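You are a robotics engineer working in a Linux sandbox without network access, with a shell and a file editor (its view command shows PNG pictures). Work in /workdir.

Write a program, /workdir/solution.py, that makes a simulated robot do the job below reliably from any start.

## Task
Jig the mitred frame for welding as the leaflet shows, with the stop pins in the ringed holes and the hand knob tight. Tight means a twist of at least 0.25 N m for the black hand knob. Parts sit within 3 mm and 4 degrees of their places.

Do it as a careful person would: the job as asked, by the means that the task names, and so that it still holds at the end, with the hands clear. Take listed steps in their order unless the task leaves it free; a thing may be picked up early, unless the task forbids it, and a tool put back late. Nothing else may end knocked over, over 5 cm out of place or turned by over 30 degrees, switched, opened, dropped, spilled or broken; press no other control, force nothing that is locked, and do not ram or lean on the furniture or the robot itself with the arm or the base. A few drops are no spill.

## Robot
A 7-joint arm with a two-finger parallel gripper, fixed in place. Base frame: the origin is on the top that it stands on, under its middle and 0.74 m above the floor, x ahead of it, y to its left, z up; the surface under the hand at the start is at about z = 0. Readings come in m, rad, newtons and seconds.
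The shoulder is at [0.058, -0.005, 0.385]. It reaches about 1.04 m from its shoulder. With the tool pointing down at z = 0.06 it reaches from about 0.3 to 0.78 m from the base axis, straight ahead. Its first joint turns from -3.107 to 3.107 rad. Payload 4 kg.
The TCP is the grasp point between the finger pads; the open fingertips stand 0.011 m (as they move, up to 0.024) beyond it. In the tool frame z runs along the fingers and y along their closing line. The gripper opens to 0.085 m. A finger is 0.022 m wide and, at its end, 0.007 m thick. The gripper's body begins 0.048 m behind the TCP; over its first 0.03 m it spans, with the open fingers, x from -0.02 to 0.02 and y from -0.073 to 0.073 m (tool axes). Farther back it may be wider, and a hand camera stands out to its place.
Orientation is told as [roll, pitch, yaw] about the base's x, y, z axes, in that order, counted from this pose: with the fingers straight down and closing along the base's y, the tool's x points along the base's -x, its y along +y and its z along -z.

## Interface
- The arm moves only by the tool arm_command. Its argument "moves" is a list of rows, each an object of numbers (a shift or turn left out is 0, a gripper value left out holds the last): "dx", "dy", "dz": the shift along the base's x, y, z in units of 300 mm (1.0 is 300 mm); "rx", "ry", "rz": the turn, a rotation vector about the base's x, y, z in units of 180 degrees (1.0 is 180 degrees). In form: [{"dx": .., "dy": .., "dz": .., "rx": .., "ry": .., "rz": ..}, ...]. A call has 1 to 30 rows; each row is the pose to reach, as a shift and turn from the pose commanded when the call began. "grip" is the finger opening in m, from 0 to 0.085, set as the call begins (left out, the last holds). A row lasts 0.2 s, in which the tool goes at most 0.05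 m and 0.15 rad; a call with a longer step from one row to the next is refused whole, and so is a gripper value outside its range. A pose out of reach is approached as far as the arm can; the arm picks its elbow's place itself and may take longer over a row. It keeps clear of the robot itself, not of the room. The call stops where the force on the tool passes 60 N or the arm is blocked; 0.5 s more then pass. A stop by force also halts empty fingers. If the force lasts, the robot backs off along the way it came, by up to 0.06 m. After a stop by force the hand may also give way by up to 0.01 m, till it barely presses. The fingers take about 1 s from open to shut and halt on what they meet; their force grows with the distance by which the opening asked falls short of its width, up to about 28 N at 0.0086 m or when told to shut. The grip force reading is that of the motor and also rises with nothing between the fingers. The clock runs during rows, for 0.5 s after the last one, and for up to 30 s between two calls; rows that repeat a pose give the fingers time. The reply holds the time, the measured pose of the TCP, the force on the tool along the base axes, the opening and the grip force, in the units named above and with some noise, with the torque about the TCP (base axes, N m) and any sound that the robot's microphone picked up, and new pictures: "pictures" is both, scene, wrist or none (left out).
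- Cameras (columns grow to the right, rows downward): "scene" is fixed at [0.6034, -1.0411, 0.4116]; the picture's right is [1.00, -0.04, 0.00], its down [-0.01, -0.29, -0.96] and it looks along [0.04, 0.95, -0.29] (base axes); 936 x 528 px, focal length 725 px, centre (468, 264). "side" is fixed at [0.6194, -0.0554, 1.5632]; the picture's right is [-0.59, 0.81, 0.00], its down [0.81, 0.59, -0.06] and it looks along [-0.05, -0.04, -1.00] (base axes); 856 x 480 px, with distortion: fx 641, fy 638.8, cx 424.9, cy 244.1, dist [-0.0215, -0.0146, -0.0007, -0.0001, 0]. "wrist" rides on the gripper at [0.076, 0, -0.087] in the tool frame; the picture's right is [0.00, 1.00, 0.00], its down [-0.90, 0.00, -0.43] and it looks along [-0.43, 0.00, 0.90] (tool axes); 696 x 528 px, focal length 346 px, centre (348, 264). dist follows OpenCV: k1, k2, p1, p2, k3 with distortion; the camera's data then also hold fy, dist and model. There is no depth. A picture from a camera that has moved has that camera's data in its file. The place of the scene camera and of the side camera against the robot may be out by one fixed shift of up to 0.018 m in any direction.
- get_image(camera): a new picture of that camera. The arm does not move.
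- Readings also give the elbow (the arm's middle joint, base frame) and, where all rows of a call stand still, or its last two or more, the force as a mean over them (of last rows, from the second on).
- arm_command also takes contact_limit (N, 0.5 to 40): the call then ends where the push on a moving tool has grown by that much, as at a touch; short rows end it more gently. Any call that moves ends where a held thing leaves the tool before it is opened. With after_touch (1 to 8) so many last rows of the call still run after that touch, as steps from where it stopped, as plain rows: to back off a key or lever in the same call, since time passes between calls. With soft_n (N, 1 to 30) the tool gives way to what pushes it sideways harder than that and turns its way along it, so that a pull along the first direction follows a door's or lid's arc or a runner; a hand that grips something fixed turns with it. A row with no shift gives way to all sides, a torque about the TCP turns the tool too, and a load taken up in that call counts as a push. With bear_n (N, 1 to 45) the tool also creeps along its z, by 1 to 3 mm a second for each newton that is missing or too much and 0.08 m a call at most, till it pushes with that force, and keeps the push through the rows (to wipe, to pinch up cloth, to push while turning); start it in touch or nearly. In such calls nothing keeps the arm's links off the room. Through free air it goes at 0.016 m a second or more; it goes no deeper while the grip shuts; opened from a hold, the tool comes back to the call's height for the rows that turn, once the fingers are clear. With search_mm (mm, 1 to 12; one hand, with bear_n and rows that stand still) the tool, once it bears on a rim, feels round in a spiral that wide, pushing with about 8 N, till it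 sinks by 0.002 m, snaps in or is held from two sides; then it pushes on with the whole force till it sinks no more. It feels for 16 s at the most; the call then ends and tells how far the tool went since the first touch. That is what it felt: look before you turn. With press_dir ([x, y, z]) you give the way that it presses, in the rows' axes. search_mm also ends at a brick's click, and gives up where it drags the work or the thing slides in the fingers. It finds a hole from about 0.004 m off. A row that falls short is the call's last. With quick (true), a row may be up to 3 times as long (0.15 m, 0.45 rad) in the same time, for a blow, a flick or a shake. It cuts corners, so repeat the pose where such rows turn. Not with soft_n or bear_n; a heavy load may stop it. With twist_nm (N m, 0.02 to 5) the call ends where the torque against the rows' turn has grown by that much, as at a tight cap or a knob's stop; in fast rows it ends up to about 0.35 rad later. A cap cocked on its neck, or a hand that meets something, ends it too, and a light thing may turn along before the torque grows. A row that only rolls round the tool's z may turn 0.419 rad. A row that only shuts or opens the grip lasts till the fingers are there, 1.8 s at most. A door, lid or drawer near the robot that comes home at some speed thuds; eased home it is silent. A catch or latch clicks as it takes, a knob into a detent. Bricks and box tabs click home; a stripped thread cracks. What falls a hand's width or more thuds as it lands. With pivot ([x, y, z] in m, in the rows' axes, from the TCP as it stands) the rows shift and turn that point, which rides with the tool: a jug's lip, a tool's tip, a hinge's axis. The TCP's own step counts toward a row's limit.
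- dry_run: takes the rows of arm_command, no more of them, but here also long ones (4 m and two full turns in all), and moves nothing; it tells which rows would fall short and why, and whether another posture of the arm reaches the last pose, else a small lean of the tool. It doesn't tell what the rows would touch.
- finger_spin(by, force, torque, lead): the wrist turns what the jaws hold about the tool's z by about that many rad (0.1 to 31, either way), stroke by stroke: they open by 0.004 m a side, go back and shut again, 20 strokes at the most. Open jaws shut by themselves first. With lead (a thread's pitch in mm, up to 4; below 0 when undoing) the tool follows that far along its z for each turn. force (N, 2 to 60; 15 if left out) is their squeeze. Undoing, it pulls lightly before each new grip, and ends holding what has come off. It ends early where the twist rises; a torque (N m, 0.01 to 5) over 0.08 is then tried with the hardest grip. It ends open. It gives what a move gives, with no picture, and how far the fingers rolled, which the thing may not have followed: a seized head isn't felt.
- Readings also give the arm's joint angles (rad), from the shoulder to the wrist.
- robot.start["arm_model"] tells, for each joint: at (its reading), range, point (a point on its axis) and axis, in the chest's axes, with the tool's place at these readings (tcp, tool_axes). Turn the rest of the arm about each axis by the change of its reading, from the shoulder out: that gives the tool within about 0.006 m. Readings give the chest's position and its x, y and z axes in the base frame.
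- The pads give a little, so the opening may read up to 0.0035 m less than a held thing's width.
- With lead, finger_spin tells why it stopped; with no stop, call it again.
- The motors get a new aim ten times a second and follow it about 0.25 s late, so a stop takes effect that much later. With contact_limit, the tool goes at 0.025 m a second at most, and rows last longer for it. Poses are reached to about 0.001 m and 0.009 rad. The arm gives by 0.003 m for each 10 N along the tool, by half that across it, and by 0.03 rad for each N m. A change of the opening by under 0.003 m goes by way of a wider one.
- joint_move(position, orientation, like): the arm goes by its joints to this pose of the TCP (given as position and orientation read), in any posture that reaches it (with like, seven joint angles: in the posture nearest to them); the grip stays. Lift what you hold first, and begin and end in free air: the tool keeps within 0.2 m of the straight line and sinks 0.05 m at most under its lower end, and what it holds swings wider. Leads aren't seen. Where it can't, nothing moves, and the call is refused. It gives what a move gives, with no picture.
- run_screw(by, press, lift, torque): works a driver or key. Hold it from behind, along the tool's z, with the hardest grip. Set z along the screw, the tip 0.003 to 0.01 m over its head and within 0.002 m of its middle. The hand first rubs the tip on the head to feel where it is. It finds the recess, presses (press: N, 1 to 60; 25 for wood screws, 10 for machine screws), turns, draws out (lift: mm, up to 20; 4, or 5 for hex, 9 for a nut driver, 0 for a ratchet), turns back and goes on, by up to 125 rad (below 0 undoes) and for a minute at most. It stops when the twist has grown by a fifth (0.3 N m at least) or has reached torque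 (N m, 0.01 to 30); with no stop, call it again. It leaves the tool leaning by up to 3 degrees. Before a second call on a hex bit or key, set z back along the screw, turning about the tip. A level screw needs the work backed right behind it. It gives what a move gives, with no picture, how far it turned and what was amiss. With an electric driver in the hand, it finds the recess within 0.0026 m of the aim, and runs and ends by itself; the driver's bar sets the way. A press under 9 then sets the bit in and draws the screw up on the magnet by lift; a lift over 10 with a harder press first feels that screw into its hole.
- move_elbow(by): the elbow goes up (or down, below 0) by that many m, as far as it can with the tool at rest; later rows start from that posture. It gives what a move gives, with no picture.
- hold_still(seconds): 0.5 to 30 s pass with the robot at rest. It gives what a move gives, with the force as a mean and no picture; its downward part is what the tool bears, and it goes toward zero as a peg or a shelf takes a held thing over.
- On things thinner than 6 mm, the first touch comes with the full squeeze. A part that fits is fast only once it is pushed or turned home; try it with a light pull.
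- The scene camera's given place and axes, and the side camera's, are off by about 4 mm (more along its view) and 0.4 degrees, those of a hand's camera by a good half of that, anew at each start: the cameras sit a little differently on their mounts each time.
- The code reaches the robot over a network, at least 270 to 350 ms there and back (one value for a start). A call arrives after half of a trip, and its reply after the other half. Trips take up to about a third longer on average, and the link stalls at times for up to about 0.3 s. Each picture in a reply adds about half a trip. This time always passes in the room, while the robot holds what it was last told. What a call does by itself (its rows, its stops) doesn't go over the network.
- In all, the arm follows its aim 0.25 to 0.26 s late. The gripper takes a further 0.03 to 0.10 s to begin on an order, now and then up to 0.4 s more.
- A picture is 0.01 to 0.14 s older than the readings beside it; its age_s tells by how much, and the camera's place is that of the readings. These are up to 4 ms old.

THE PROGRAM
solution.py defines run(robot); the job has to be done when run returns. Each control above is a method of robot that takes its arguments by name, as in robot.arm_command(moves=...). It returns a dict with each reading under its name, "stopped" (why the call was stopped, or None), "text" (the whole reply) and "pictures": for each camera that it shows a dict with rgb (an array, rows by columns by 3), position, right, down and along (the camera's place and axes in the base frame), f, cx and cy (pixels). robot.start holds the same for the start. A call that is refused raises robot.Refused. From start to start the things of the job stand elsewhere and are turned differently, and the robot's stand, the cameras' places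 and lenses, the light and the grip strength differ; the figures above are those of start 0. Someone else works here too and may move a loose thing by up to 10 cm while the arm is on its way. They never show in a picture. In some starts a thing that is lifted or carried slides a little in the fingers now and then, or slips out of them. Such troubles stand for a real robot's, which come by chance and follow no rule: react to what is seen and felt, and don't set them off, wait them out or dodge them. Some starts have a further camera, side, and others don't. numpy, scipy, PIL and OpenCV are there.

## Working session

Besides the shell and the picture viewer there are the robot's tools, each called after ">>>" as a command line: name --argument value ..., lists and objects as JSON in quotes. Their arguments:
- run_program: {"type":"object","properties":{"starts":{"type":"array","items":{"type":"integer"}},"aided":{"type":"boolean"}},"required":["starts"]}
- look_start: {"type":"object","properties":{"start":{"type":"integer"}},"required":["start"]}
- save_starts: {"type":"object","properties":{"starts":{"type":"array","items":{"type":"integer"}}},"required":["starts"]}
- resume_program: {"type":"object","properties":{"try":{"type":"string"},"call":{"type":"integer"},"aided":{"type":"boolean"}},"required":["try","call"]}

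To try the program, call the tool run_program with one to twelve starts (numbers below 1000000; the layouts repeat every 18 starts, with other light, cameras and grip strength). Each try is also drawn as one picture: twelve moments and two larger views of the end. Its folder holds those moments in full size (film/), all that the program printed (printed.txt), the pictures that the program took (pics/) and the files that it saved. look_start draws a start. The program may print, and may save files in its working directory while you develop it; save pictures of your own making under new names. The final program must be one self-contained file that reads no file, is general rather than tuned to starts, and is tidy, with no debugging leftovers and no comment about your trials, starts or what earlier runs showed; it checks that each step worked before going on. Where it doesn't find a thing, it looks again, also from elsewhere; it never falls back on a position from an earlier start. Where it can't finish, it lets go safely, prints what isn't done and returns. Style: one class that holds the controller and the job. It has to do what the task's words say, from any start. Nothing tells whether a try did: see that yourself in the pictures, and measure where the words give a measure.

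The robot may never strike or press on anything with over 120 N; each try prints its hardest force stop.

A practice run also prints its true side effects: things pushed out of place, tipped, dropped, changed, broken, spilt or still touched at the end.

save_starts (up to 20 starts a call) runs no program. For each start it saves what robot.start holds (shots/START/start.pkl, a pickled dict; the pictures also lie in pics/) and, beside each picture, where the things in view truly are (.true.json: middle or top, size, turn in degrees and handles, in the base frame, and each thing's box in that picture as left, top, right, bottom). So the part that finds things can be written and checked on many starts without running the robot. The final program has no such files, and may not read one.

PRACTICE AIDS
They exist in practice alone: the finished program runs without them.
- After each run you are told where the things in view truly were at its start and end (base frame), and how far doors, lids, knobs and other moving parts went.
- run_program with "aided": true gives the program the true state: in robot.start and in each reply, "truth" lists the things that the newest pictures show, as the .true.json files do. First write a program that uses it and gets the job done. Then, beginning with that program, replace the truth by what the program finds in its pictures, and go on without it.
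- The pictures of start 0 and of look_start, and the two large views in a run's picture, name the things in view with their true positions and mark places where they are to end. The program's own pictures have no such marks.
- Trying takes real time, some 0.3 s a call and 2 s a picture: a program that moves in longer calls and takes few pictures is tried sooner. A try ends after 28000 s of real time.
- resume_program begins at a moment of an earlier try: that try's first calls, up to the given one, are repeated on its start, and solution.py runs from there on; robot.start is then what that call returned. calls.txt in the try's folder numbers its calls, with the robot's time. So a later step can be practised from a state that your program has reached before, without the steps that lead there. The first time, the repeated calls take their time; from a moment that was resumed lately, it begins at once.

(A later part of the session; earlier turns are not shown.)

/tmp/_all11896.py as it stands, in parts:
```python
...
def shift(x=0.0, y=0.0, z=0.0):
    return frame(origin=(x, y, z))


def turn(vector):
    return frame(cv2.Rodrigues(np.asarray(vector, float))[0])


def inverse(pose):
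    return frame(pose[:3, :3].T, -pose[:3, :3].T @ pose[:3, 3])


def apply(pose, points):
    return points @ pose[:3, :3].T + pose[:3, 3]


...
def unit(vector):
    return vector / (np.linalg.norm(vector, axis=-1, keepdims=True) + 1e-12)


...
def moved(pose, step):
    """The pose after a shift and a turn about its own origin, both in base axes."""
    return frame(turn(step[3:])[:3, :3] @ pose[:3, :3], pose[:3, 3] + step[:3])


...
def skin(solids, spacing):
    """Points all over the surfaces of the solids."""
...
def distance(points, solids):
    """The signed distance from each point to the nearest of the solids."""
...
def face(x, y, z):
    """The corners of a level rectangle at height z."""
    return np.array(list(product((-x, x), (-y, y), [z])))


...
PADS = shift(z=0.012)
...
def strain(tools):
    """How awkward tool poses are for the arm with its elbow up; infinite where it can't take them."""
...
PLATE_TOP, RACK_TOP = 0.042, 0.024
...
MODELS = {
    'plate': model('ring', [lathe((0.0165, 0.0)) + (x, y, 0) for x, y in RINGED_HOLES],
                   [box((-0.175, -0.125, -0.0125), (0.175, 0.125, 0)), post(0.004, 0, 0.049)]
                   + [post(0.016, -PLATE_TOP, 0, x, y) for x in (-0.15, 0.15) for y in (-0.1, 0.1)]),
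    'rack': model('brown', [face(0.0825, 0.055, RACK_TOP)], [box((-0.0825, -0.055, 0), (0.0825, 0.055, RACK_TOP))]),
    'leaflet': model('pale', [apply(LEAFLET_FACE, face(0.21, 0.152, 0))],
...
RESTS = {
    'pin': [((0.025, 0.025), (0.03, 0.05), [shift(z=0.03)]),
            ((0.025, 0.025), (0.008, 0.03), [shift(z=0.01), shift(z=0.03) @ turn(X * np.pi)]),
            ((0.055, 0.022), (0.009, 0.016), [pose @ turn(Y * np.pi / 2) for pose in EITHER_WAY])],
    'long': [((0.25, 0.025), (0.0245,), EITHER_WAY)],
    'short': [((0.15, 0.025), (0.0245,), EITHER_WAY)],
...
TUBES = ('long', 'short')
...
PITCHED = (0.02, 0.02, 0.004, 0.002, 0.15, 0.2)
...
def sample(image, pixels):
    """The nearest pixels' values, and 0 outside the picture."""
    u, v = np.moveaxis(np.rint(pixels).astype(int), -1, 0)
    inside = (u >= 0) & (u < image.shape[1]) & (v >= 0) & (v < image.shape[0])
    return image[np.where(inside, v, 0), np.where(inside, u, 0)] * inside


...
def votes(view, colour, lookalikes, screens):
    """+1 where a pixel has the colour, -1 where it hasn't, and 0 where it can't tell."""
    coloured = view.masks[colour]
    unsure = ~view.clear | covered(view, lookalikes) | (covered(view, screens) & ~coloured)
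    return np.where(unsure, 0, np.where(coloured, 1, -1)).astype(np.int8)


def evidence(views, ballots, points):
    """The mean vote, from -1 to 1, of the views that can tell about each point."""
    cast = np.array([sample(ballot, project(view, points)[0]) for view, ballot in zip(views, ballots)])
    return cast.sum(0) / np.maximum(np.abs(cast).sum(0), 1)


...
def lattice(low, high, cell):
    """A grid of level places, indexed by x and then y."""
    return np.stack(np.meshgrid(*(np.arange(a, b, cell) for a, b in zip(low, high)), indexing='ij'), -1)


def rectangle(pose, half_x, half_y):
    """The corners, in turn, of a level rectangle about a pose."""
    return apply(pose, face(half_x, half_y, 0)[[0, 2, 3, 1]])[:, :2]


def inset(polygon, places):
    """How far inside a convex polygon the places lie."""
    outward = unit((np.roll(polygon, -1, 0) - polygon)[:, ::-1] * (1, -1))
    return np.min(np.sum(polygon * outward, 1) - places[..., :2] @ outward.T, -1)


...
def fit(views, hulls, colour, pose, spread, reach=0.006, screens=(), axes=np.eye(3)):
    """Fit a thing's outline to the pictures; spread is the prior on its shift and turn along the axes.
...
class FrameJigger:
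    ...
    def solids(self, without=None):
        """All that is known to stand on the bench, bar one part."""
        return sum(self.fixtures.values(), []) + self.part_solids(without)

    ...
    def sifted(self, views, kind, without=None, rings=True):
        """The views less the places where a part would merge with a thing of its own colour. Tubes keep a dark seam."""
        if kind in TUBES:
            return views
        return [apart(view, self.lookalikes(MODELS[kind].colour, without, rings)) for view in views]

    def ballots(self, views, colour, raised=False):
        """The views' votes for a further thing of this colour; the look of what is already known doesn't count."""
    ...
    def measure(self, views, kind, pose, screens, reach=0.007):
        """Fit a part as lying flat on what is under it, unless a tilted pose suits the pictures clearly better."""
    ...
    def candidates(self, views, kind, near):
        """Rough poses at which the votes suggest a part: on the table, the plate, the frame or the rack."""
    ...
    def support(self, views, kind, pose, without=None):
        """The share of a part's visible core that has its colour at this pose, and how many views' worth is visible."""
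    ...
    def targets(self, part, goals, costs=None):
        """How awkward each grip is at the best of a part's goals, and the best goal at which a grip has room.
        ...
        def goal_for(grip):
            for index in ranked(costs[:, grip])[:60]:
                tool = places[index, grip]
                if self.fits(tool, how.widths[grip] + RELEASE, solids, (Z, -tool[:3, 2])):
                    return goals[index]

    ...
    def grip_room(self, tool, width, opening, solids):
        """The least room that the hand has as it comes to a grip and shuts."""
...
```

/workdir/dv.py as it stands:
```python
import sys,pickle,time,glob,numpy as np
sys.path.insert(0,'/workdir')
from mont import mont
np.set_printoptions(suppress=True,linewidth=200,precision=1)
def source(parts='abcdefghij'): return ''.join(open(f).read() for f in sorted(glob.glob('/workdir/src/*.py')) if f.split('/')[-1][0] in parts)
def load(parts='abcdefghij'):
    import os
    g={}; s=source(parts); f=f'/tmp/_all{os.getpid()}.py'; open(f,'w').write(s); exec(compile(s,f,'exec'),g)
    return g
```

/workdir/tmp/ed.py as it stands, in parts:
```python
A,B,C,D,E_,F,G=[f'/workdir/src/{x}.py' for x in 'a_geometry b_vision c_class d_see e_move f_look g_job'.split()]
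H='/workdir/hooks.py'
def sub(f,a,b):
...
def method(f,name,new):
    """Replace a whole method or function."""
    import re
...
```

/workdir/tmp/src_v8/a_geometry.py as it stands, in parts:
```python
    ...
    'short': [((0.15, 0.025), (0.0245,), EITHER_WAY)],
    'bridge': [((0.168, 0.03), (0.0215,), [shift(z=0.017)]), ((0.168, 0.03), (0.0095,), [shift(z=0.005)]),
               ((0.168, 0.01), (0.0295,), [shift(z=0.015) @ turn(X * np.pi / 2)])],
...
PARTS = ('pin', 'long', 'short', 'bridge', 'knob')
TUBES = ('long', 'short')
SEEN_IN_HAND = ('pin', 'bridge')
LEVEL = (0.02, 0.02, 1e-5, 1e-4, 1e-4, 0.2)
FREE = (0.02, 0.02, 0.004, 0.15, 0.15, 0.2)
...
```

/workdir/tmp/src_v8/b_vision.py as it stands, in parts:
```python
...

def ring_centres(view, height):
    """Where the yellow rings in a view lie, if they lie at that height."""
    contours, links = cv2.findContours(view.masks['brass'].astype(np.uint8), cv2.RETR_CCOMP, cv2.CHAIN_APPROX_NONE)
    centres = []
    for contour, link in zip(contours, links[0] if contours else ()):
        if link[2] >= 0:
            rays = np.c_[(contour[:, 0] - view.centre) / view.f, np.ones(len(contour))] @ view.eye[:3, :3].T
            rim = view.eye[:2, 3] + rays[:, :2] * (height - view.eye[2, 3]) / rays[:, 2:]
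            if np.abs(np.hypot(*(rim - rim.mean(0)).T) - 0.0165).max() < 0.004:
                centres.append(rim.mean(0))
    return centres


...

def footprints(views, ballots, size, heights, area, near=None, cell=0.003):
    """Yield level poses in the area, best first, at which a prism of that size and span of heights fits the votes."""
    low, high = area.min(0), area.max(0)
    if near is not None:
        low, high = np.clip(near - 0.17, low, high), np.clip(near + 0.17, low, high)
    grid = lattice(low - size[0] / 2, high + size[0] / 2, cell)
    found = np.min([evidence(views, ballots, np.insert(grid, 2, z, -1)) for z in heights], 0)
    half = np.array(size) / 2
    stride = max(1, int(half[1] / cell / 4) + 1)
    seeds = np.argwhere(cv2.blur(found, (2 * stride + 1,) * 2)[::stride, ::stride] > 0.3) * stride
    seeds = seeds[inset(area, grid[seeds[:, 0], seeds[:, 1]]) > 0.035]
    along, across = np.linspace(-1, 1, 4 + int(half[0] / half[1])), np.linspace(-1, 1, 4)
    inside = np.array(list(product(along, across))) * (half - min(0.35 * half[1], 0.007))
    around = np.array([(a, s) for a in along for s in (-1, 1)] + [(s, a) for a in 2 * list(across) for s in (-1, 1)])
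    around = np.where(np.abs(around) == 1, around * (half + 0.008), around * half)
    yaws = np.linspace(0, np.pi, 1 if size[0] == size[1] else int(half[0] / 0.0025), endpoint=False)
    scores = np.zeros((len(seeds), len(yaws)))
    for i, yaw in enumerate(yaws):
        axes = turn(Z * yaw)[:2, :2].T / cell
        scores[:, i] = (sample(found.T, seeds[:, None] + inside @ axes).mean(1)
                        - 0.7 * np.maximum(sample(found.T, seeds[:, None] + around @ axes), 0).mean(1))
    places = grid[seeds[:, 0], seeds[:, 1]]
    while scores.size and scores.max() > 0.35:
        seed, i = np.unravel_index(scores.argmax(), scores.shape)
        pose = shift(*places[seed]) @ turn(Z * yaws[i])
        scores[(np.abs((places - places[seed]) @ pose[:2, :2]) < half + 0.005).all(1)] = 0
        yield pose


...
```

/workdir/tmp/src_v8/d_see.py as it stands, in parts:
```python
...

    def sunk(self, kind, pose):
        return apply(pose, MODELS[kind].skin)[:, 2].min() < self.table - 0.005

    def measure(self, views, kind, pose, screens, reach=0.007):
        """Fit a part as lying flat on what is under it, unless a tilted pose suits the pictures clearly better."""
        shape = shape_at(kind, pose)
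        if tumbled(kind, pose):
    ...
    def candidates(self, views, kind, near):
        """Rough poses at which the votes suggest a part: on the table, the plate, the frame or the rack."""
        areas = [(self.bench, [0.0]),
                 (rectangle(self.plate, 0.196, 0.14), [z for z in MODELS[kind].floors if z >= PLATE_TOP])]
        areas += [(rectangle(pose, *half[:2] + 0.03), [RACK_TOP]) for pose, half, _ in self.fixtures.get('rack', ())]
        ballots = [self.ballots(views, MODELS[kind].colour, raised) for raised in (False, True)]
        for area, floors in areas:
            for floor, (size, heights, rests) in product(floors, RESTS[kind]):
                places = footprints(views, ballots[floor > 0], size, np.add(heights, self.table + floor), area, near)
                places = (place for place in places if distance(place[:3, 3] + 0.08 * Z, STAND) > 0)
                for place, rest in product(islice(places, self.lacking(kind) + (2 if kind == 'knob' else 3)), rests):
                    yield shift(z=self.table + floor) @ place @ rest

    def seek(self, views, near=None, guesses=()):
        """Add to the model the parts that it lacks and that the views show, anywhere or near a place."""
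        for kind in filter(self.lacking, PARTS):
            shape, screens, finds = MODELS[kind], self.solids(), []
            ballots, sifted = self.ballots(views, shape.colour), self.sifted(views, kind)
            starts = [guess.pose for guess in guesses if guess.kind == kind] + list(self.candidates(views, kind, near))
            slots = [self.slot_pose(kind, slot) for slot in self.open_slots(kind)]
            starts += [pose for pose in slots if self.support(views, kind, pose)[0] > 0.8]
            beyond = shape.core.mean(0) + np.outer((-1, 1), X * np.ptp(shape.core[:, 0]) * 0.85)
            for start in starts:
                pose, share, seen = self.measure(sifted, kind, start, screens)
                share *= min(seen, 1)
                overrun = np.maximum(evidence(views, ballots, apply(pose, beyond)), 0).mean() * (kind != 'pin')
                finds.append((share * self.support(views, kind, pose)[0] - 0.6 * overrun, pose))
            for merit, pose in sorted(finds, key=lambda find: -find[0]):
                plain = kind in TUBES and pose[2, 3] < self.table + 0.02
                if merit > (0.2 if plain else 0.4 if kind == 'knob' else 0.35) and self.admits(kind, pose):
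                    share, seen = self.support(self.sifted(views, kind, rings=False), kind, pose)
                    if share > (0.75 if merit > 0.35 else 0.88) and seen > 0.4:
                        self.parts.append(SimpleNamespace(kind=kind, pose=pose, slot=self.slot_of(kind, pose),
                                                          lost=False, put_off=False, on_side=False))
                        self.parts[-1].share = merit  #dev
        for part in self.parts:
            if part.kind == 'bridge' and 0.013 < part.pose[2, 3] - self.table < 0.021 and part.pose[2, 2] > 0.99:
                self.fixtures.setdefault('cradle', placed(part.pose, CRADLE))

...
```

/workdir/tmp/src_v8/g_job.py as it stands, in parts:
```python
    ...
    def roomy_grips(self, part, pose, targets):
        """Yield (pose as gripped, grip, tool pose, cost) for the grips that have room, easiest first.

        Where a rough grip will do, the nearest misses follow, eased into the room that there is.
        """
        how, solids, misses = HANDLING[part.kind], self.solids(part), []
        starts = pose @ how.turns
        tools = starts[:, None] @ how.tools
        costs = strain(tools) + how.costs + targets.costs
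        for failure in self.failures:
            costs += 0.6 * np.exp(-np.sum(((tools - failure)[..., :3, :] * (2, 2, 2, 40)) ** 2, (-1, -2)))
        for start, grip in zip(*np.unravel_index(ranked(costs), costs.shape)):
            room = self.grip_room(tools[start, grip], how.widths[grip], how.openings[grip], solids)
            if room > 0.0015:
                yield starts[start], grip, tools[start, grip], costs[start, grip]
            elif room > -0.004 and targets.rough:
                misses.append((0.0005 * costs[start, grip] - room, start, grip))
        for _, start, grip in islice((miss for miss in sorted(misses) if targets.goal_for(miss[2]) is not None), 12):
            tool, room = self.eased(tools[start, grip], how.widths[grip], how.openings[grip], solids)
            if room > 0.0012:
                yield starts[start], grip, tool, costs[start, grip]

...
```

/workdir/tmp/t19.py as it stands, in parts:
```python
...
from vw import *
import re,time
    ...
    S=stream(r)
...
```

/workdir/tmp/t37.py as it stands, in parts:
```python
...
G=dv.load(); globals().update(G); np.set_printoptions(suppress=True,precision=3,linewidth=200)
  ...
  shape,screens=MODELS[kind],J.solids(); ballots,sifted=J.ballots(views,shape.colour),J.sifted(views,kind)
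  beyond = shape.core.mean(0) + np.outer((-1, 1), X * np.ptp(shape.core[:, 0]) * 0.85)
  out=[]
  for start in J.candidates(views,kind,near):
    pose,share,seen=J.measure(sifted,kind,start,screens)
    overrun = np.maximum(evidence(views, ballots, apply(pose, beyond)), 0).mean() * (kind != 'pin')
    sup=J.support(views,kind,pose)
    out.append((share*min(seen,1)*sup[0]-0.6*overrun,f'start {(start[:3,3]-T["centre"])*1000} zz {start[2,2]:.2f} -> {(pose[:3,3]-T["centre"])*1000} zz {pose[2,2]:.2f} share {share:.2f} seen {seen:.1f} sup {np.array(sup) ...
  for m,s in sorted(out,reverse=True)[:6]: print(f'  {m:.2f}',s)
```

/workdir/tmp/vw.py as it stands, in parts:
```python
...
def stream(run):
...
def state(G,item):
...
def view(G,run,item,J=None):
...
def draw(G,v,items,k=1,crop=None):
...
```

```bash
cd /workdir/tmp; cat > e4.py <<'EOF'
from ed import *
sub(D,"""            beyond = shape.core.mean(0) + np.outer((-1, 1), X * np.ptp(shape.core[:, 0]) * 0.85)
            for start in starts:
                pose, share, seen = self.measure(sifted, kind, start, screens)
                share *= min(seen, 1)
                overrun = np.maximum(evidence(views, ballots, apply(pose, beyond)), 0).mean() * (kind != 'pin')
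                finds.append((share * self.support(views, kind, pose)[0] - 0.6 * overrun, pose))
""","""            for start in starts:
                pose, share, seen = self.measure(sifted, kind, start, screens)
                share *= min(seen, 1) * self.support(views, kind, pose)[0]
                finds.append((share - 0.6 * overrun(views, ballots, kind, pose), pose))
""")
sub(D,"shape, screens, finds = MODELS[kind], self.solids(), []\n            ballots, sifted = self.ballots(views, shape.colour), self.sifted(views, kind)",
 "screens, finds = self.solids(), []\n            ballots, sifted = self.ballots(views, MODELS[kind].colour), self.sifted(views, kind)")
sub(B,'''def ring_centres(''','''def overrun(views, ballots, kind, pose):
    """How much of a part's colour goes on beyond its two ends. Pins may stand too close together to tell."""
    core = MODELS[kind].core
    way = unit(np.cross(pose[:3, 2], Z + 0.01 * X)) if kind == 'knob' else pose[:3, 0]
    beyond = apply(pose, core.mean(0)) + np.outer((-1, 1), way) * np.ptp(core[:, 0]) * 0.85
    return np.maximum(evidence(views, ballots, beyond), 0).mean() * (kind != 'pin')


def ring_centres(''')
sub(D,'''    def sunk(self''','''    def propped(self, kind, pose):
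        """The pose that a level bar takes when it is let down on whatever stands beneath it."""
        shape, slopes = MODELS[kind], np.linspace(-0.5, 0.5, 51)
        run, heights = np.linspace(-0.48, 0.48, 25) * np.ptp(shape.skin[:, 0]), np.arange(0, 0.085, 0.002)
        columns = apply(pose, np.outer(run, X))[:, None] * (1, 1, 0) + np.outer(heights + self.table, Z)
        tops = np.max(heights * (distance(columns, self.solids()) < 0.001), 1)
        lifts = np.max(tops - np.outer(slopes, run), 1)
        rise = self.table + lifts.min() - apply(pose, shape.skin)[:, 2].min()
        return moved(pose, np.r_[0, 0, rise, np.cross(pose[:3, 0], Z) * np.arctan(slopes[lifts.argmin()])])

    def sunk(self''')
sub(D,'''                    yield shift(z=self.table + floor) @ place @ rest
''','''                    pose = shift(z=self.table + floor) @ place @ rest
                    yield pose
                    if kind in BARS and abs((leaning := self.propped(kind, pose))[2, 0]) > 0.05:
                        yield leaning
''')
sub(D,'''on the table, the plate, the frame or the rack."""''','''on the table, the plate, the frame or the rack.

        A bar that reaches over something may also lean on it.
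        """''')
sub(A,"TUBES = ('long', 'short')\n","TUBES = ('long', 'short')\nBARS = (*TUBES, 'bridge')\n")
method(G,'eased','''
    def eased(self, tool, width, opening, solids, carry):
        """A grip shifted and turned a little about the pads, to where the hand has the most room.

        The arm must still be able to take the pose to which the move called carry brings it.
        """
        def varied(change):
            return (tool @ PADS @ shift(0.004 * change[0], 0, 0.003 * change[1]) @ turn(change[2:] * (0.1, 0.15, 0.1))
                    @ inverse(PADS))

        def tightness(change):
            able = np.isfinite(strain(carry @ varied(change)))
            return -self.grip_room(varied(change), width, opening, solids) if able else 1.0

        best = minimize(tightness, np.zeros(5), method='Nelder-Mead',
                        bounds=[(-1, 1), (-0.4, 1), (-1, 1), (-1, 1), (-1, 1)],
                        options={'initial_simplex': 0.4 * np.eye(6, 5, -1), 'maxfev': 120})
        return varied(best.x), -best.fun
''')
sub(G,"""            tool, room = self.eased(tools[start, grip], how.widths[grip], how.openings[grip], solids)
""","""            carry = targets.goal_for(grip) @ inverse(starts[start])
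            tool, room = self.eased(tools[start, grip], how.widths[grip], how.openings[grip], solids, carry)
""")
EOF
python3 e4.py; python3 - <<'EOF'
s=open('t37.py').read()
s=s.replace("overrun = np.maximum(evidence(views, ballots, apply(pose, beyond)), 0).mean() * (kind != 'pin')","overrun = G['overrun'](views,ballots,kind,pose)").replace("zz {start[2,2]:.2f}","zz {start[2,2]:.2f} xz {start[2,0]:.2f}").replace("zz {pose[2,2]:.2f}","zz {pose[2,2]:.2f} xz {pose[2,0]:.2f}")
open('t37.py','w').write(s)
EOF
python3 t37.py knob 031_start123:126-127 & python3 t37.py short 031_start112:87-88 031_start112:89-90 031_start112:99-100 031_start112:91-98; wait
```

```text
031_start112:87-88 {'name': 'short mitred tube', 'centre': [0.372, 0.061, 0.036], 'size': [0.173, 0.025, 0.025], 'yaw': -93.0, 'tilt': 89, 'foot_top_z': [-0.01, 0.083]}
  0.28 start [ -5.      1.    -22.552] zz 1.00 xz 0.00 -> [ -5.119  -4.139 -22.552] zz 1.00 xz -0.00 share 0.30 seen 1.4 sup [0.92  1.562] over 0.00 admits True sup2 [0.92  1.562]
  0.21 start [-5.     1.     4.216] zz 0.95 xz -0.30 -> [ -0.44    7.149 -22.552] zz 1.00 xz -0.00 share 0.21 seen 1.3 sup [0.979 1.469] over 0.00 admits True sup2 [0.979 1.469]
  0.20 start [-5.     1.     4.216] zz 0.95 xz 0.30 -> [ -0.532  -4.137 -22.552] zz 1.00 xz 0.00 share 0.22 seen 1.4 sup [0.92  1.562] over 0.00 admits True sup2 [0.92  1.562]
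  0.18 start [ -5.      1.    -22.552] zz 1.00 xz 0.00 -> [ -2.498 -23.925 -22.552] zz 1.00 xz -0.00 share 0.21 seen 1.4 sup [0.836 1.719] over 0.00 admits True sup2 [0.836 1.719]
031_start112:89-90 {'name': 'short mitred tube', 'centre': [0.372, 0.061, 0.036], 'size': [0.173, 0.025, 0.025], 'yaw': -93.0, 'tilt': 89, 'foot_top_z': [-0.01, 0.083]}
031_start112:99-100 {'name': 'short mitred tube', 'centre': [0.372, 0.061, 0.036], 'size': [0.173, 0.025, 0.025], 'yaw': -93.0, 'tilt': 89, 'foot_top_z': [-0.01, 0.083]}
031_start112:91-98 {'name': 'short mitred tube', 'centre': [0.372, 0.061, 0.036], 'size': [0.173, 0.025, 0.025], 'yaw': -93.0, 'tilt': 89, 'foot_top_z': [-0.01, 0.083]}
  0.44 start [ -0.999 -14.001 -22.552] zz 1.00 xz 0.00 -> [  0.183  -7.258 -22.552] zz 1.00 xz -0.00 share 0.47 seen 3.1 sup [0.927 3.438] over 0.00 admits True sup2 [0.927 3.438]
  0.44 start [ -0.999 -14.001   1.928] zz 0.96 xz -0.29 -> [  0.177  -7.309 -22.552] zz 1.00 xz -0.00 share 0.47 seen 3.1 sup [0.927 3.438] over 0.00 admits True sup2 [0.927 3.438]
  0.41 start [ -0.999 -14.001 -22.552] zz 1.00 xz 0.00 -> [ -0.174 -13.681 -22.552] zz 1.00 xz 0.00 share 0.47 seen 3.2 sup [0.879 3.625] over 0.00 admits True sup2 [0.879 3.625]
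  0.41 start [ -0.999 -14.001   1.928] zz 0.96 xz 0.29 -> [ -0.169 -13.584 -22.552] zz 1.00 xz 0.00 share 0.47 seen 3.2 sup [0.878 3.594] over 0.00 admits True sup2 [0.878 3.594]
031_start123:126-127 {'name': 'black hand knob', 'centre': [0.347, -0.18, 0.019], 'size': [0.041, 0.043, 0.028], 'yaw': -124.0, 'tilt': 79, 'foot_top_z': [-0.012, 0.05]}
  0.90 start [7.33  0.5   1.234] zz 0.00 xz -0.87 -> [ 0.546 -0.985 -1.023] zz 0.17 xz -0.86 share 0.91 seen 2.0 sup [0.998 1.98 ] over 0.00 admits True sup2 [0.998 1.98 ]
  0.30 start [8.    3.    1.234] zz 0.00 xz -0.87 -> [ 4.553 -1.101  1.233] zz -0.00 xz -0.87 share 0.48 seen 2.0 sup [0.623 1.826] over 0.00 admits True sup2 [0.623 1.826]
  0.21 start [-2.     3.    -2.266] zz 0.57 xz -0.71 -> [-6.038  1.762 -2.266] zz 0.57 xz -0.71 share 0.34 seen 2.0 sup [0.617 2.   ] over 0.00 admits True sup2 [0.617 2.   ]
  0.17 start [ 7.33   0.5   -2.266] zz 0.57 xz -0.71 -> [ 1.908 -2.987 -2.266] zz 0.57 xz -0.71 share 0.42 seen 2.0 sup [0.404 2.   ] over 0.00 admits True sup2 [0.404 2.   ]
  0.16 start [ 8.     3.    -2.266] zz 0.57 xz -0.71 -> [ 3.375 -0.822 -2.266] zz 0.57 xz -0.71 share 0.35 seen 2.0 sup [0.463 2.   ] over 0.00 admits True sup2 [0.463 2.   ]
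  0.14 start [ 3.    -2.    -2.266] zz 0.57 xz -0.71 -> [ 4.414  0.279 -2.267] zz 0.57 xz -0.71 share 0.25 seen 2.0 sup [0.56 2.  ] over 0.00 admits True sup2 [0.56 2.  ]
```

```bash
cd /workdir/tmp; cat > t52.py <<'EOF'
from vw import *
G=dv.load(); globals().update(G); np.set_printoptions(suppress=True,precision=3,linewidth=200)
r='031_start112'; S=stream(r); ims=[]
for lo in (87,89,99):
    J=state(G,S[lo]); J.parts=[p for p in J.parts if p.kind!='short' or p.slot is not None]; views=[view(G,r,it,J) for it in S[lo-1:lo+1]]
    c=np.array([0.372,0.061,0.036]); res=[]
    for yaw in (-93,87):
        start=J.propped('short',shift(0.372,0.061,J.table+0.0125)@turn(Z*np.radians(yaw)))
        for name,hulls in (('mitred',MODELS['short'].hulls),('long',[face(0.0853,0.0113,0.0123)])):
            p,q,seen=fit(views,hulls,'steel',start,PITCHED,0.007,J.solids(),start[:3,:3])
            print(lo,yaw,name,(start[:3,3]-c)*1000,f'{start[2,0]:.2f} ->',(p[:3,3]-c)*1000,f'{p[2,0]:.2f} q{q:.2f} seen {seen:.1f} sunk',J.sunk('short',p),(apply(p,MODELS['short'].skin)[:,2].min()-J.table)*1000,J.support(views,'short',p))
            res.append((hulls,p,(0,0,255) if name=='long' else (0,255,0)))
    ims+=[draw(G,v,res[:2],2,(c,130,130)) for v in views]
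cv2.imwrite('o.png',np.vstack([np.hstack(ims[:3]),np.hstack(ims[3:])]))
EOF
python3 t52.py
```

```text
87 -93 mitred [0.    0.    4.216] -0.30 -> [1.469 5.112 1.042] -0.40 q0.50 seen 1.9 sunk True -9.208307058715121 (np.float64(1.0), 2.0)
87 -93 long [0.    0.    4.216] -0.30 -> [ 1.256  0.866 -0.791] -0.40 q0.57 seen 1.9 sunk True -10.986154940299635 (np.float64(1.0), 2.0)
87 87 mitred [0.    0.    4.216] 0.30 -> [1.585 7.941 2.305] 0.40 q0.42 seen 2.0 sunk True -7.977298698684986 (np.float64(1.0), 2.0)
87 87 long [0.    0.    4.216] 0.30 -> [ 1.256  0.866 -0.791] 0.40 q0.57 seen 1.9 sunk True -11.003822293470515 (np.float64(1.0), 1.96875)
89 -93 mitred [0.    0.    4.216] -0.30 -> [4.279 8.22  4.882] -0.40 q0.44 seen 2.0 sunk True -5.3555477178790705 (np.float64(0.984375), 2.0)
89 -93 long [0.    0.    4.216] -0.30 -> [3.939 0.571 1.558] -0.40 q0.47 seen 2.0 sunk True -8.471994864515185 (np.float64(0.984375), 2.0)
89 87 mitred [0.    0.    4.216] 0.30 -> [4.277 7.748 4.648] 0.39 q0.38 seen 2.0 sunk True -5.354302560792015 (np.float64(0.984375), 2.0)
89 87 long [0.    0.    4.216] 0.30 -> [3.939 0.571 1.558] 0.40 q0.47 seen 2.0 sunk True -8.509194294105807 (np.float64(0.984375), 2.0)
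99 -93 mitred [0.    0.    4.216] -0.30 -> [2.004 1.021 0.666] -0.40 q0.55 seen 2.0 sunk True -10.011300881220182 (np.float64(1.0), 2.0)
99 -93 long [0.    0.    4.216] -0.30 -> [1.957 1.082 0.678] -0.40 q0.61 seen 2.0 sunk True -9.961565840706218 (np.float64(1.0), 2.0)
99 87 mitred [0.    0.    4.216] 0.30 -> [2.441 7.831 4.202] 0.42 q0.52 seen 2.0 sunk True -7.4535969598825345 (np.float64(1.0), 2.0)
99 87 long [0.    0.    4.216] 0.30 -> [1.957 1.082 0.678] 0.40 q0.61 seen 2.0 sunk True -9.985394507361981 (np.float64(1.0), 2.0)
```

View /workdir/tmp/o.png

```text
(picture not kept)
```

```bash
cd /workdir; cmp solution.py tmp/final_v8.py && echo "solution is final v8"; grep -n "def propped\|def overrun\|carry" src/*.py
```

```text
solution is final v8
src/a_geometry.py:191:    """The pads and the links that carry them, in the tool frame."""
src/b_vision.py:91:def overrun(views, ballots, kind, pose):
src/d_see.py:130:    def propped(self, kind, pose):
src/g_job.py:54:    def eased(self, tool, width, opening, solids, carry):
src/g_job.py:57:        The arm must still be able to take the pose to which the move called carry brings it.
src/g_job.py:64:            able = np.isfinite(strain(carry @ varied(change)))
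src/g_job.py:90:            carry = targets.goal_for(grip) @ inverse(starts[start])
src/g_job.py:91:            tool, room = self.eased(tools[start, grip], how.widths[grip], how.openings[grip], solids, carry)
```

```bash
cd /workdir/tmp; cat > e5.py <<'EOF'
from ed import *
method(D,'sunk','''
    def sunk(self, kind, pose):
        """Whether a pose reaches into the table. The low corner of a leaning tube may be the one that is cut off."""
        cut = 0.025 * abs(pose[2, 0]) * (kind in TUBES)
        return apply(pose, MODELS[kind].skin)[:, 2].min() < self.table - 0.005 - cut
''')
sub(D,'''                    pose = shift(z=self.table + floor) @ place @ rest
                    yield pose
                    if kind in BARS and abs((leaning := self.propped(kind, pose))[2, 0]) > 0.05:
                        yield leaning
''','''                    yield shift(z=self.table + floor) @ place @ rest

    def leaning(self, views, kind, near, level):
        """Rough poses of a bar with one end up on something: by the plate, on it, or at one of these level poses."""
        (size, heights, rests), poses = RESTS[kind][0], list(level)
        for floor, margin in ((0, 0.15), (PLATE_TOP, 0.02)):
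            area = rectangle(self.plate, 0.175 + margin, 0.125 + margin)
            ballots = self.ballots(views, MODELS[kind].colour, floor > 0)
            places = footprints(views, ballots, size, np.add(heights, self.table + floor), area, near, rise=0.05)
            poses += [place @ rest for place, rest in product(islice(places, 2), rests)]
        return [pose for pose in (self.propped(kind, pose) for pose in poses) if abs(pose[2, 0]) > 0.05]
''')
sub(D,'''on the table, the plate, the frame or the rack.

        A bar that reaches over something may also lean on it.
        """''','''on the table, the plate, the frame or the rack."""''')
sub(D,'''            starts = [guess.pose for guess in guesses if guess.kind == kind] + list(self.candidates(views, kind, near))
''','''            starts = list(self.candidates(views, kind, near))
            starts += self.leaning(views, kind, near, starts) if kind in BARS else []
            starts += [guess.pose for guess in guesses if guess.kind == kind]
''')
sub(A,"""[((0.168, 0.03), (0.0215,), [shift(z=0.017)]), ((0.168, 0.03), (0.0095,), [shift(z=0.005)]),""",
"""[((0.168, 0.03), (0.0095,), [shift(z=0.005)]), ((0.168, 0.03), (0.0215,), [shift(z=0.017)]),""")
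method(B,'footprints','''
def footprints(views, ballots, size, heights, area, near=None, cell=0.003, rise=0.0):
    """Yield level poses in the area, best first, at which a prism of that size and span of heights fits the votes.

    With a rise, the prism climbs by that much from one end to the other.
    """
    low, high = area.min(0), area.max(0)
    if near is not None:
        low, high = np.clip(near - 0.17, low, high), np.clip(near + 0.17, low, high)
    grid = lattice(low - size[0] / 2, high + size[0] / 2, cell)
    layers = [np.min([evidence(views, ballots, np.insert(grid, 2, z + lift, -1)) for z in heights], 0)
              for lift in np.linspace(0, rise, 5 if rise else 1)]
    half, found = np.array(size) / 2, np.vstack(layers).T
    stride = max(1, int(half[1] / cell / 4) + 1)
    seeds = np.argwhere(cv2.blur(layers[len(layers) // 2], (2 * stride + 1,) * 2)[::stride, ::stride] > 0.3) * stride
    seeds = seeds[inset(area, grid[seeds[:, 0], seeds[:, 1]]) > 0.035]

    def votes_at(points, yaw):
        layer = np.clip((points[:, 0] / size[0] + 0.5) * len(layers), 0, len(layers) - 1).astype(int)
        return sample(found, seeds[:, None] + points @ turn(Z * yaw)[:2, :2].T / cell + np.outer(layer, (len(grid), 0)))

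    along, across = np.linspace(-1, 1, 4 + int(half[0] / half[1])), np.linspace(-1, 1, 4)
    inside = np.array(list(product(along, across))) * (half - min(0.35 * half[1], 0.007))
    around = np.array([(a, s) for a in along for s in (-1, 1)] + [(s, a) for a in 2 * list(across) for s in (-1, 1)])
    around = np.where(np.abs(around) == 1, around * (half + 0.008), around * half)
    yaws = np.linspace(0, np.pi, 1 if size[0] == size[1] else int(half[0] / 0.0025), endpoint=False)
    yaws = np.r_[yaws, yaws + np.pi] if rise else yaws
    scores = np.column_stack([votes_at(inside, yaw).mean(1) - 0.7 * np.maximum(votes_at(around, yaw), 0).mean(1)
                              for yaw in yaws])
    places = grid[seeds[:, 0], seeds[:, 1]]
    while scores.size and scores.max() > 0.35:
        seed, i = np.unravel_index(scores.argmax(), scores.shape)
        pose = shift(*places[seed]) @ turn(Z * yaws[i])
        scores[(np.abs((places - places[seed]) @ pose[:2, :2]) < half + 0.005).all(1)] = 0
        yield pose
''')
EOF
python3 e5.py; python3 - <<'EOF'
s=open('t37.py').read()
s=s.replace("for start in J.candidates(views,kind,near):","st=list(J.candidates(views,kind,near))\n  for start in st+(J.leaning(views,kind,near,st) if kind in BARS else []):")
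open('t37.py','w').write(s)
EOF
python3 t19.py short 031_start112 & python3 t37.py short 031_start112:87-88 031_start112:89-90 031_start112:99-100 031_start112:91-98; wait
```

```text
031_start112:87-88 {'name': 'short mitred tube', 'centre': [0.372, 0.061, 0.036], 'size': [0.173, 0.025, 0.025], 'yaw': -93.0, 'tilt': 89, 'foot_top_z': [-0.01, 0.083]}
  0.47 start [ 1.    -1.114  4.216] zz 0.95 xz -0.30 -> [1.885 9.246 2.529] zz 0.92 xz -0.40 share 0.47 seen 2.0 sup [1. 2.] over 0.00 admits True sup2 [1. 2.]
  0.28 start [ -5.      1.    -22.552] zz 1.00 xz 0.00 -> [ -5.119  -4.139 -22.552] zz 1.00 xz -0.00 share 0.30 seen 1.4 sup [0.92  1.562] over 0.00 admits True sup2 [0.92  1.562]
  0.21 start [ 1.    -1.114  4.216] zz 0.95 xz 0.30 -> [ 6.172  3.301 19.448] zz 1.00 xz -0.00 share 0.29 seen 1.8 sup [0.717 1.875] over 0.00 admits True sup2 [0.717 1.875]
  0.21 start [-5.     1.     4.216] zz 0.95 xz -0.30 -> [ -0.44    7.149 -22.552] zz 1.00 xz -0.00 share 0.21 seen 1.3 sup [0.979 1.469] over 0.00 admits True sup2 [0.979 1.469]
  0.20 start [-5.     1.     4.216] zz 0.95 xz 0.30 -> [ -0.532  -4.137 -22.552] zz 1.00 xz 0.00 share 0.22 seen 1.4 sup [0.92  1.562] over 0.00 admits True sup2 [0.92  1.562]
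  0.18 start [ -5.      1.    -22.552] zz 1.00 xz 0.00 -> [ -2.498 -23.925 -22.552] zz 1.00 xz -0.00 share 0.21 seen 1.4 sup [0.836 1.719] over 0.00 admits True sup2 [0.836 1.719]
031_start112:89-90 {'name': 'short mitred tube', 'centre': [0.372, 0.061, 0.036], 'size': [0.173, 0.025, 0.025], 'yaw': -93.0, 'tilt': 89, 'foot_top_z': [-0.01, 0.083]}
  0.43 start [ 1.    -1.114  4.216] zz 0.95 xz -0.30 -> [4.469 7.313 4.263] zz 0.92 xz -0.40 share 0.43 seen 2.0 sup [1. 2.] over 0.00 admits True sup2 [1. 2.]
  0.36 start [ 1.    -1.114  4.216] zz 0.95 xz 0.30 -> [4.502 8.034 4.62 ] zz 0.92 xz 0.39 share 0.37 seen 2.0 sup [0.969 2.   ] over 0.00 admits True sup2 [0.969 2.   ]
031_start112:99-100 {'name': 'short mitred tube', 'centre': [0.372, 0.061, 0.036], 'size': [0.173, 0.025, 0.025], 'yaw': -93.0, 'tilt': 89, 'foot_top_z': [-0.01, 0.083]}
  0.57 start [ 1.    -1.114  4.216] zz 0.95 xz -0.30 -> [2.125 7.856 3.974] zz 0.91 xz -0.40 share 0.57 seen 2.0 sup [1. 2.] over 0.00 admits True sup2 [1. 2.]
  0.54 start [ 1.    -1.114  4.216] zz 0.95 xz 0.30 -> [2.171 8.116 4.291] zz 0.91 xz 0.41 share 0.54 seen 2.0 sup [1. 2.] over 0.00 admits True sup2 [1. 2.]
031_start112:91-98 {'name': 'short mitred tube', 'centre': [0.372, 0.061, 0.036], 'size': [0.173, 0.025, 0.025], 'yaw': -93.0, 'tilt': 89, 'foot_top_z': [-0.01, 0.083]}
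  0.69 start [-0.989 -7.114  3.128] zz 0.96 xz -0.29 -> [ 0.386 -4.329 -0.889] zz 0.91 xz -0.41 share 0.69 seen 4.0 sup [1. 4.] over 0.00 admits True sup2 [1. 4.]
  0.67 start [ -0.999 -14.001   1.928] zz 0.96 xz -0.29 -> [ 0.175 -9.209 -2.802] zz 0.91 xz -0.41 share 0.68 seen 4.0 sup [0.992 4.   ] over 0.00 admits True sup2 [0.992 4.   ]
  0.65 start [-0.989 -7.114  3.128] zz 0.96 xz 0.29 -> [ 0.616 -1.584  0.233] zz 0.93 xz 0.37 share 0.65 seen 4.0 sup [1. 4.] over 0.00 admits True sup2 [1. 4.]
  0.65 start [ -0.999 -14.001   1.928] zz 0.96 xz 0.29 -> [ 0.319 -8.05  -2.164] zz 0.92 xz 0.39 share 0.66 seen 4.0 sup [0.984 4.   ] over 0.00 admits True sup2 [0.984 4.   ]
  0.44 start [ -0.999 -14.001 -22.552] zz 1.00 xz 0.00 -> [  0.183  -7.258 -22.552] zz 1.00 xz -0.00 share 0.47 seen 3.1 sup [0.927 3.438] over 0.00 admits True sup2 [0.927 3.438]
  0.41 start [ -0.999 -14.001 -22.552] zz 1.00 xz 0.00 -> [ -0.174 -13.681 -22.552] zz 1.00 xz 0.00 share 0.47 seen 3.2 sup [0.879 3.625] over 0.00 admits True sup2 [0.879 3.625]
031_start112 71 short q0.73  err [-0.5  0.3  0.4] tilt 0/ 0 0.8s
031_start112 74 short q0.90  err [0.3 0.8 0.4] tilt 0/ 180 0.7s
031_start112 76 short q0.78  err [0.3 0.8 0.4] tilt 0/ 180 0.9s
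031_start112 78 short q0.84  err [0.2 1.  0.4] tilt 0/ 0 1.0s
031_start112 82 short q0.79  err [-1.   1.5  0.4] tilt 0/ 180 1.0s
031_start112 85 short q0.81  err [-0.   0.3  0.4] tilt 0/ 180 0.6s
031_start112 88 short q0.46 SIDE err [-0.7  1.  -1.1] tilt 24/ 89 7.1s
031_start112 90 short q0.43 SIDE err [-23.7   4.2   0.9] tilt 23/ 89 7.0s
031_start112 100 short q0.59 SIDE err [-24.    0.6   1.2] tilt 24/ 89 7.6s
031_start112 112 short q0.55 SIDE err [-24.    1.1  -0.3] tilt 24/ 89 7.3s
031_start112 122 short q0.58 SIDE err [-24.2   1.1  -0.2] tilt 24/ 89 9.2s
```

```bash
cd /workdir && ls && ls src tmp | head -120 && cmp solution.py tmp/final_v8.py && wc -l src/* solution.py
```

```text
__pycache__
build.py
devlib.py
dv.py
exp1.py
hooks.py
mont.py
montage.py
pics
runs
shots
solution.py
src
start0
tmp
truth.py
x_drag.py
x_drop.py
x_load.py
x_rack.py
x_tubes.py
src:
a_geometry.py
b_vision.py
c_class.py
d_see.py
e_move.py
f_look.py
g_job.py

tmp:
c1.py
c2.py
c3.py
c4.py
cal1.pkl
chk.py
e1.py
e10.py
e11.py
e12.py
e13.py
e14.py
e15.py
e16.py
e2.py
e20.py
e21.py
e22.py
e23.py
e3.py
e4.py
e5.py
e6.py
e7.py
e8.py
e9.py
ed.py
final_v8.py
h1.py
h2.py
h3.py
h4.py
hooks_v2.py
k0a.txt
k0b.txt
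k1.pkl
k1.py
k2.py
k3.py
ka.txt
kb.txt
ks.py
ks0.txt
ks1.txt
m.jpg
m2.jpg
m_scene_0.jpg
m_scene_1.jpg
m_scene_2.jpg
m_side_0.jpg
m_side_1.jpg
m_side_2.jpg
m_wrist_0.jpg
m_wrist_1.jpg
m_wrist_2.jpg
mitres.pkl
o.png
o1.png
o2.png
p1.py
p10.py
p11.py
p12.py
p2.py
p3.py
p4.py
p5.py
p6.py
p7.py
p8.py
p9.py
r1.py
r2.py
r3.py
s1.py
sh2.sh
show.sh
src_v1
src_v2
src_v3
src_v4
src_v5
src_v6
src_v7
src_v8
st.py
t1.py
t10.py
t11.py
t12.py
t13.py
t14.py
t15.py
t16.py
t17.py
t18.py
t19.py
t2.py
t20.py
t21.py
t22.py
t23.py
t24.py
t25.py
t26.py
t27.py
t28.py
t29.py
t3.py
t30.py
   425 src/a_geometry.py
   289 src/b_vision.py
    37 src/c_class.py
   279 src/d_see.py
   144 src/e_move.py
   147 src/f_look.py
   570 src/g_job.py
  1839 solution.py
  3730 total
```

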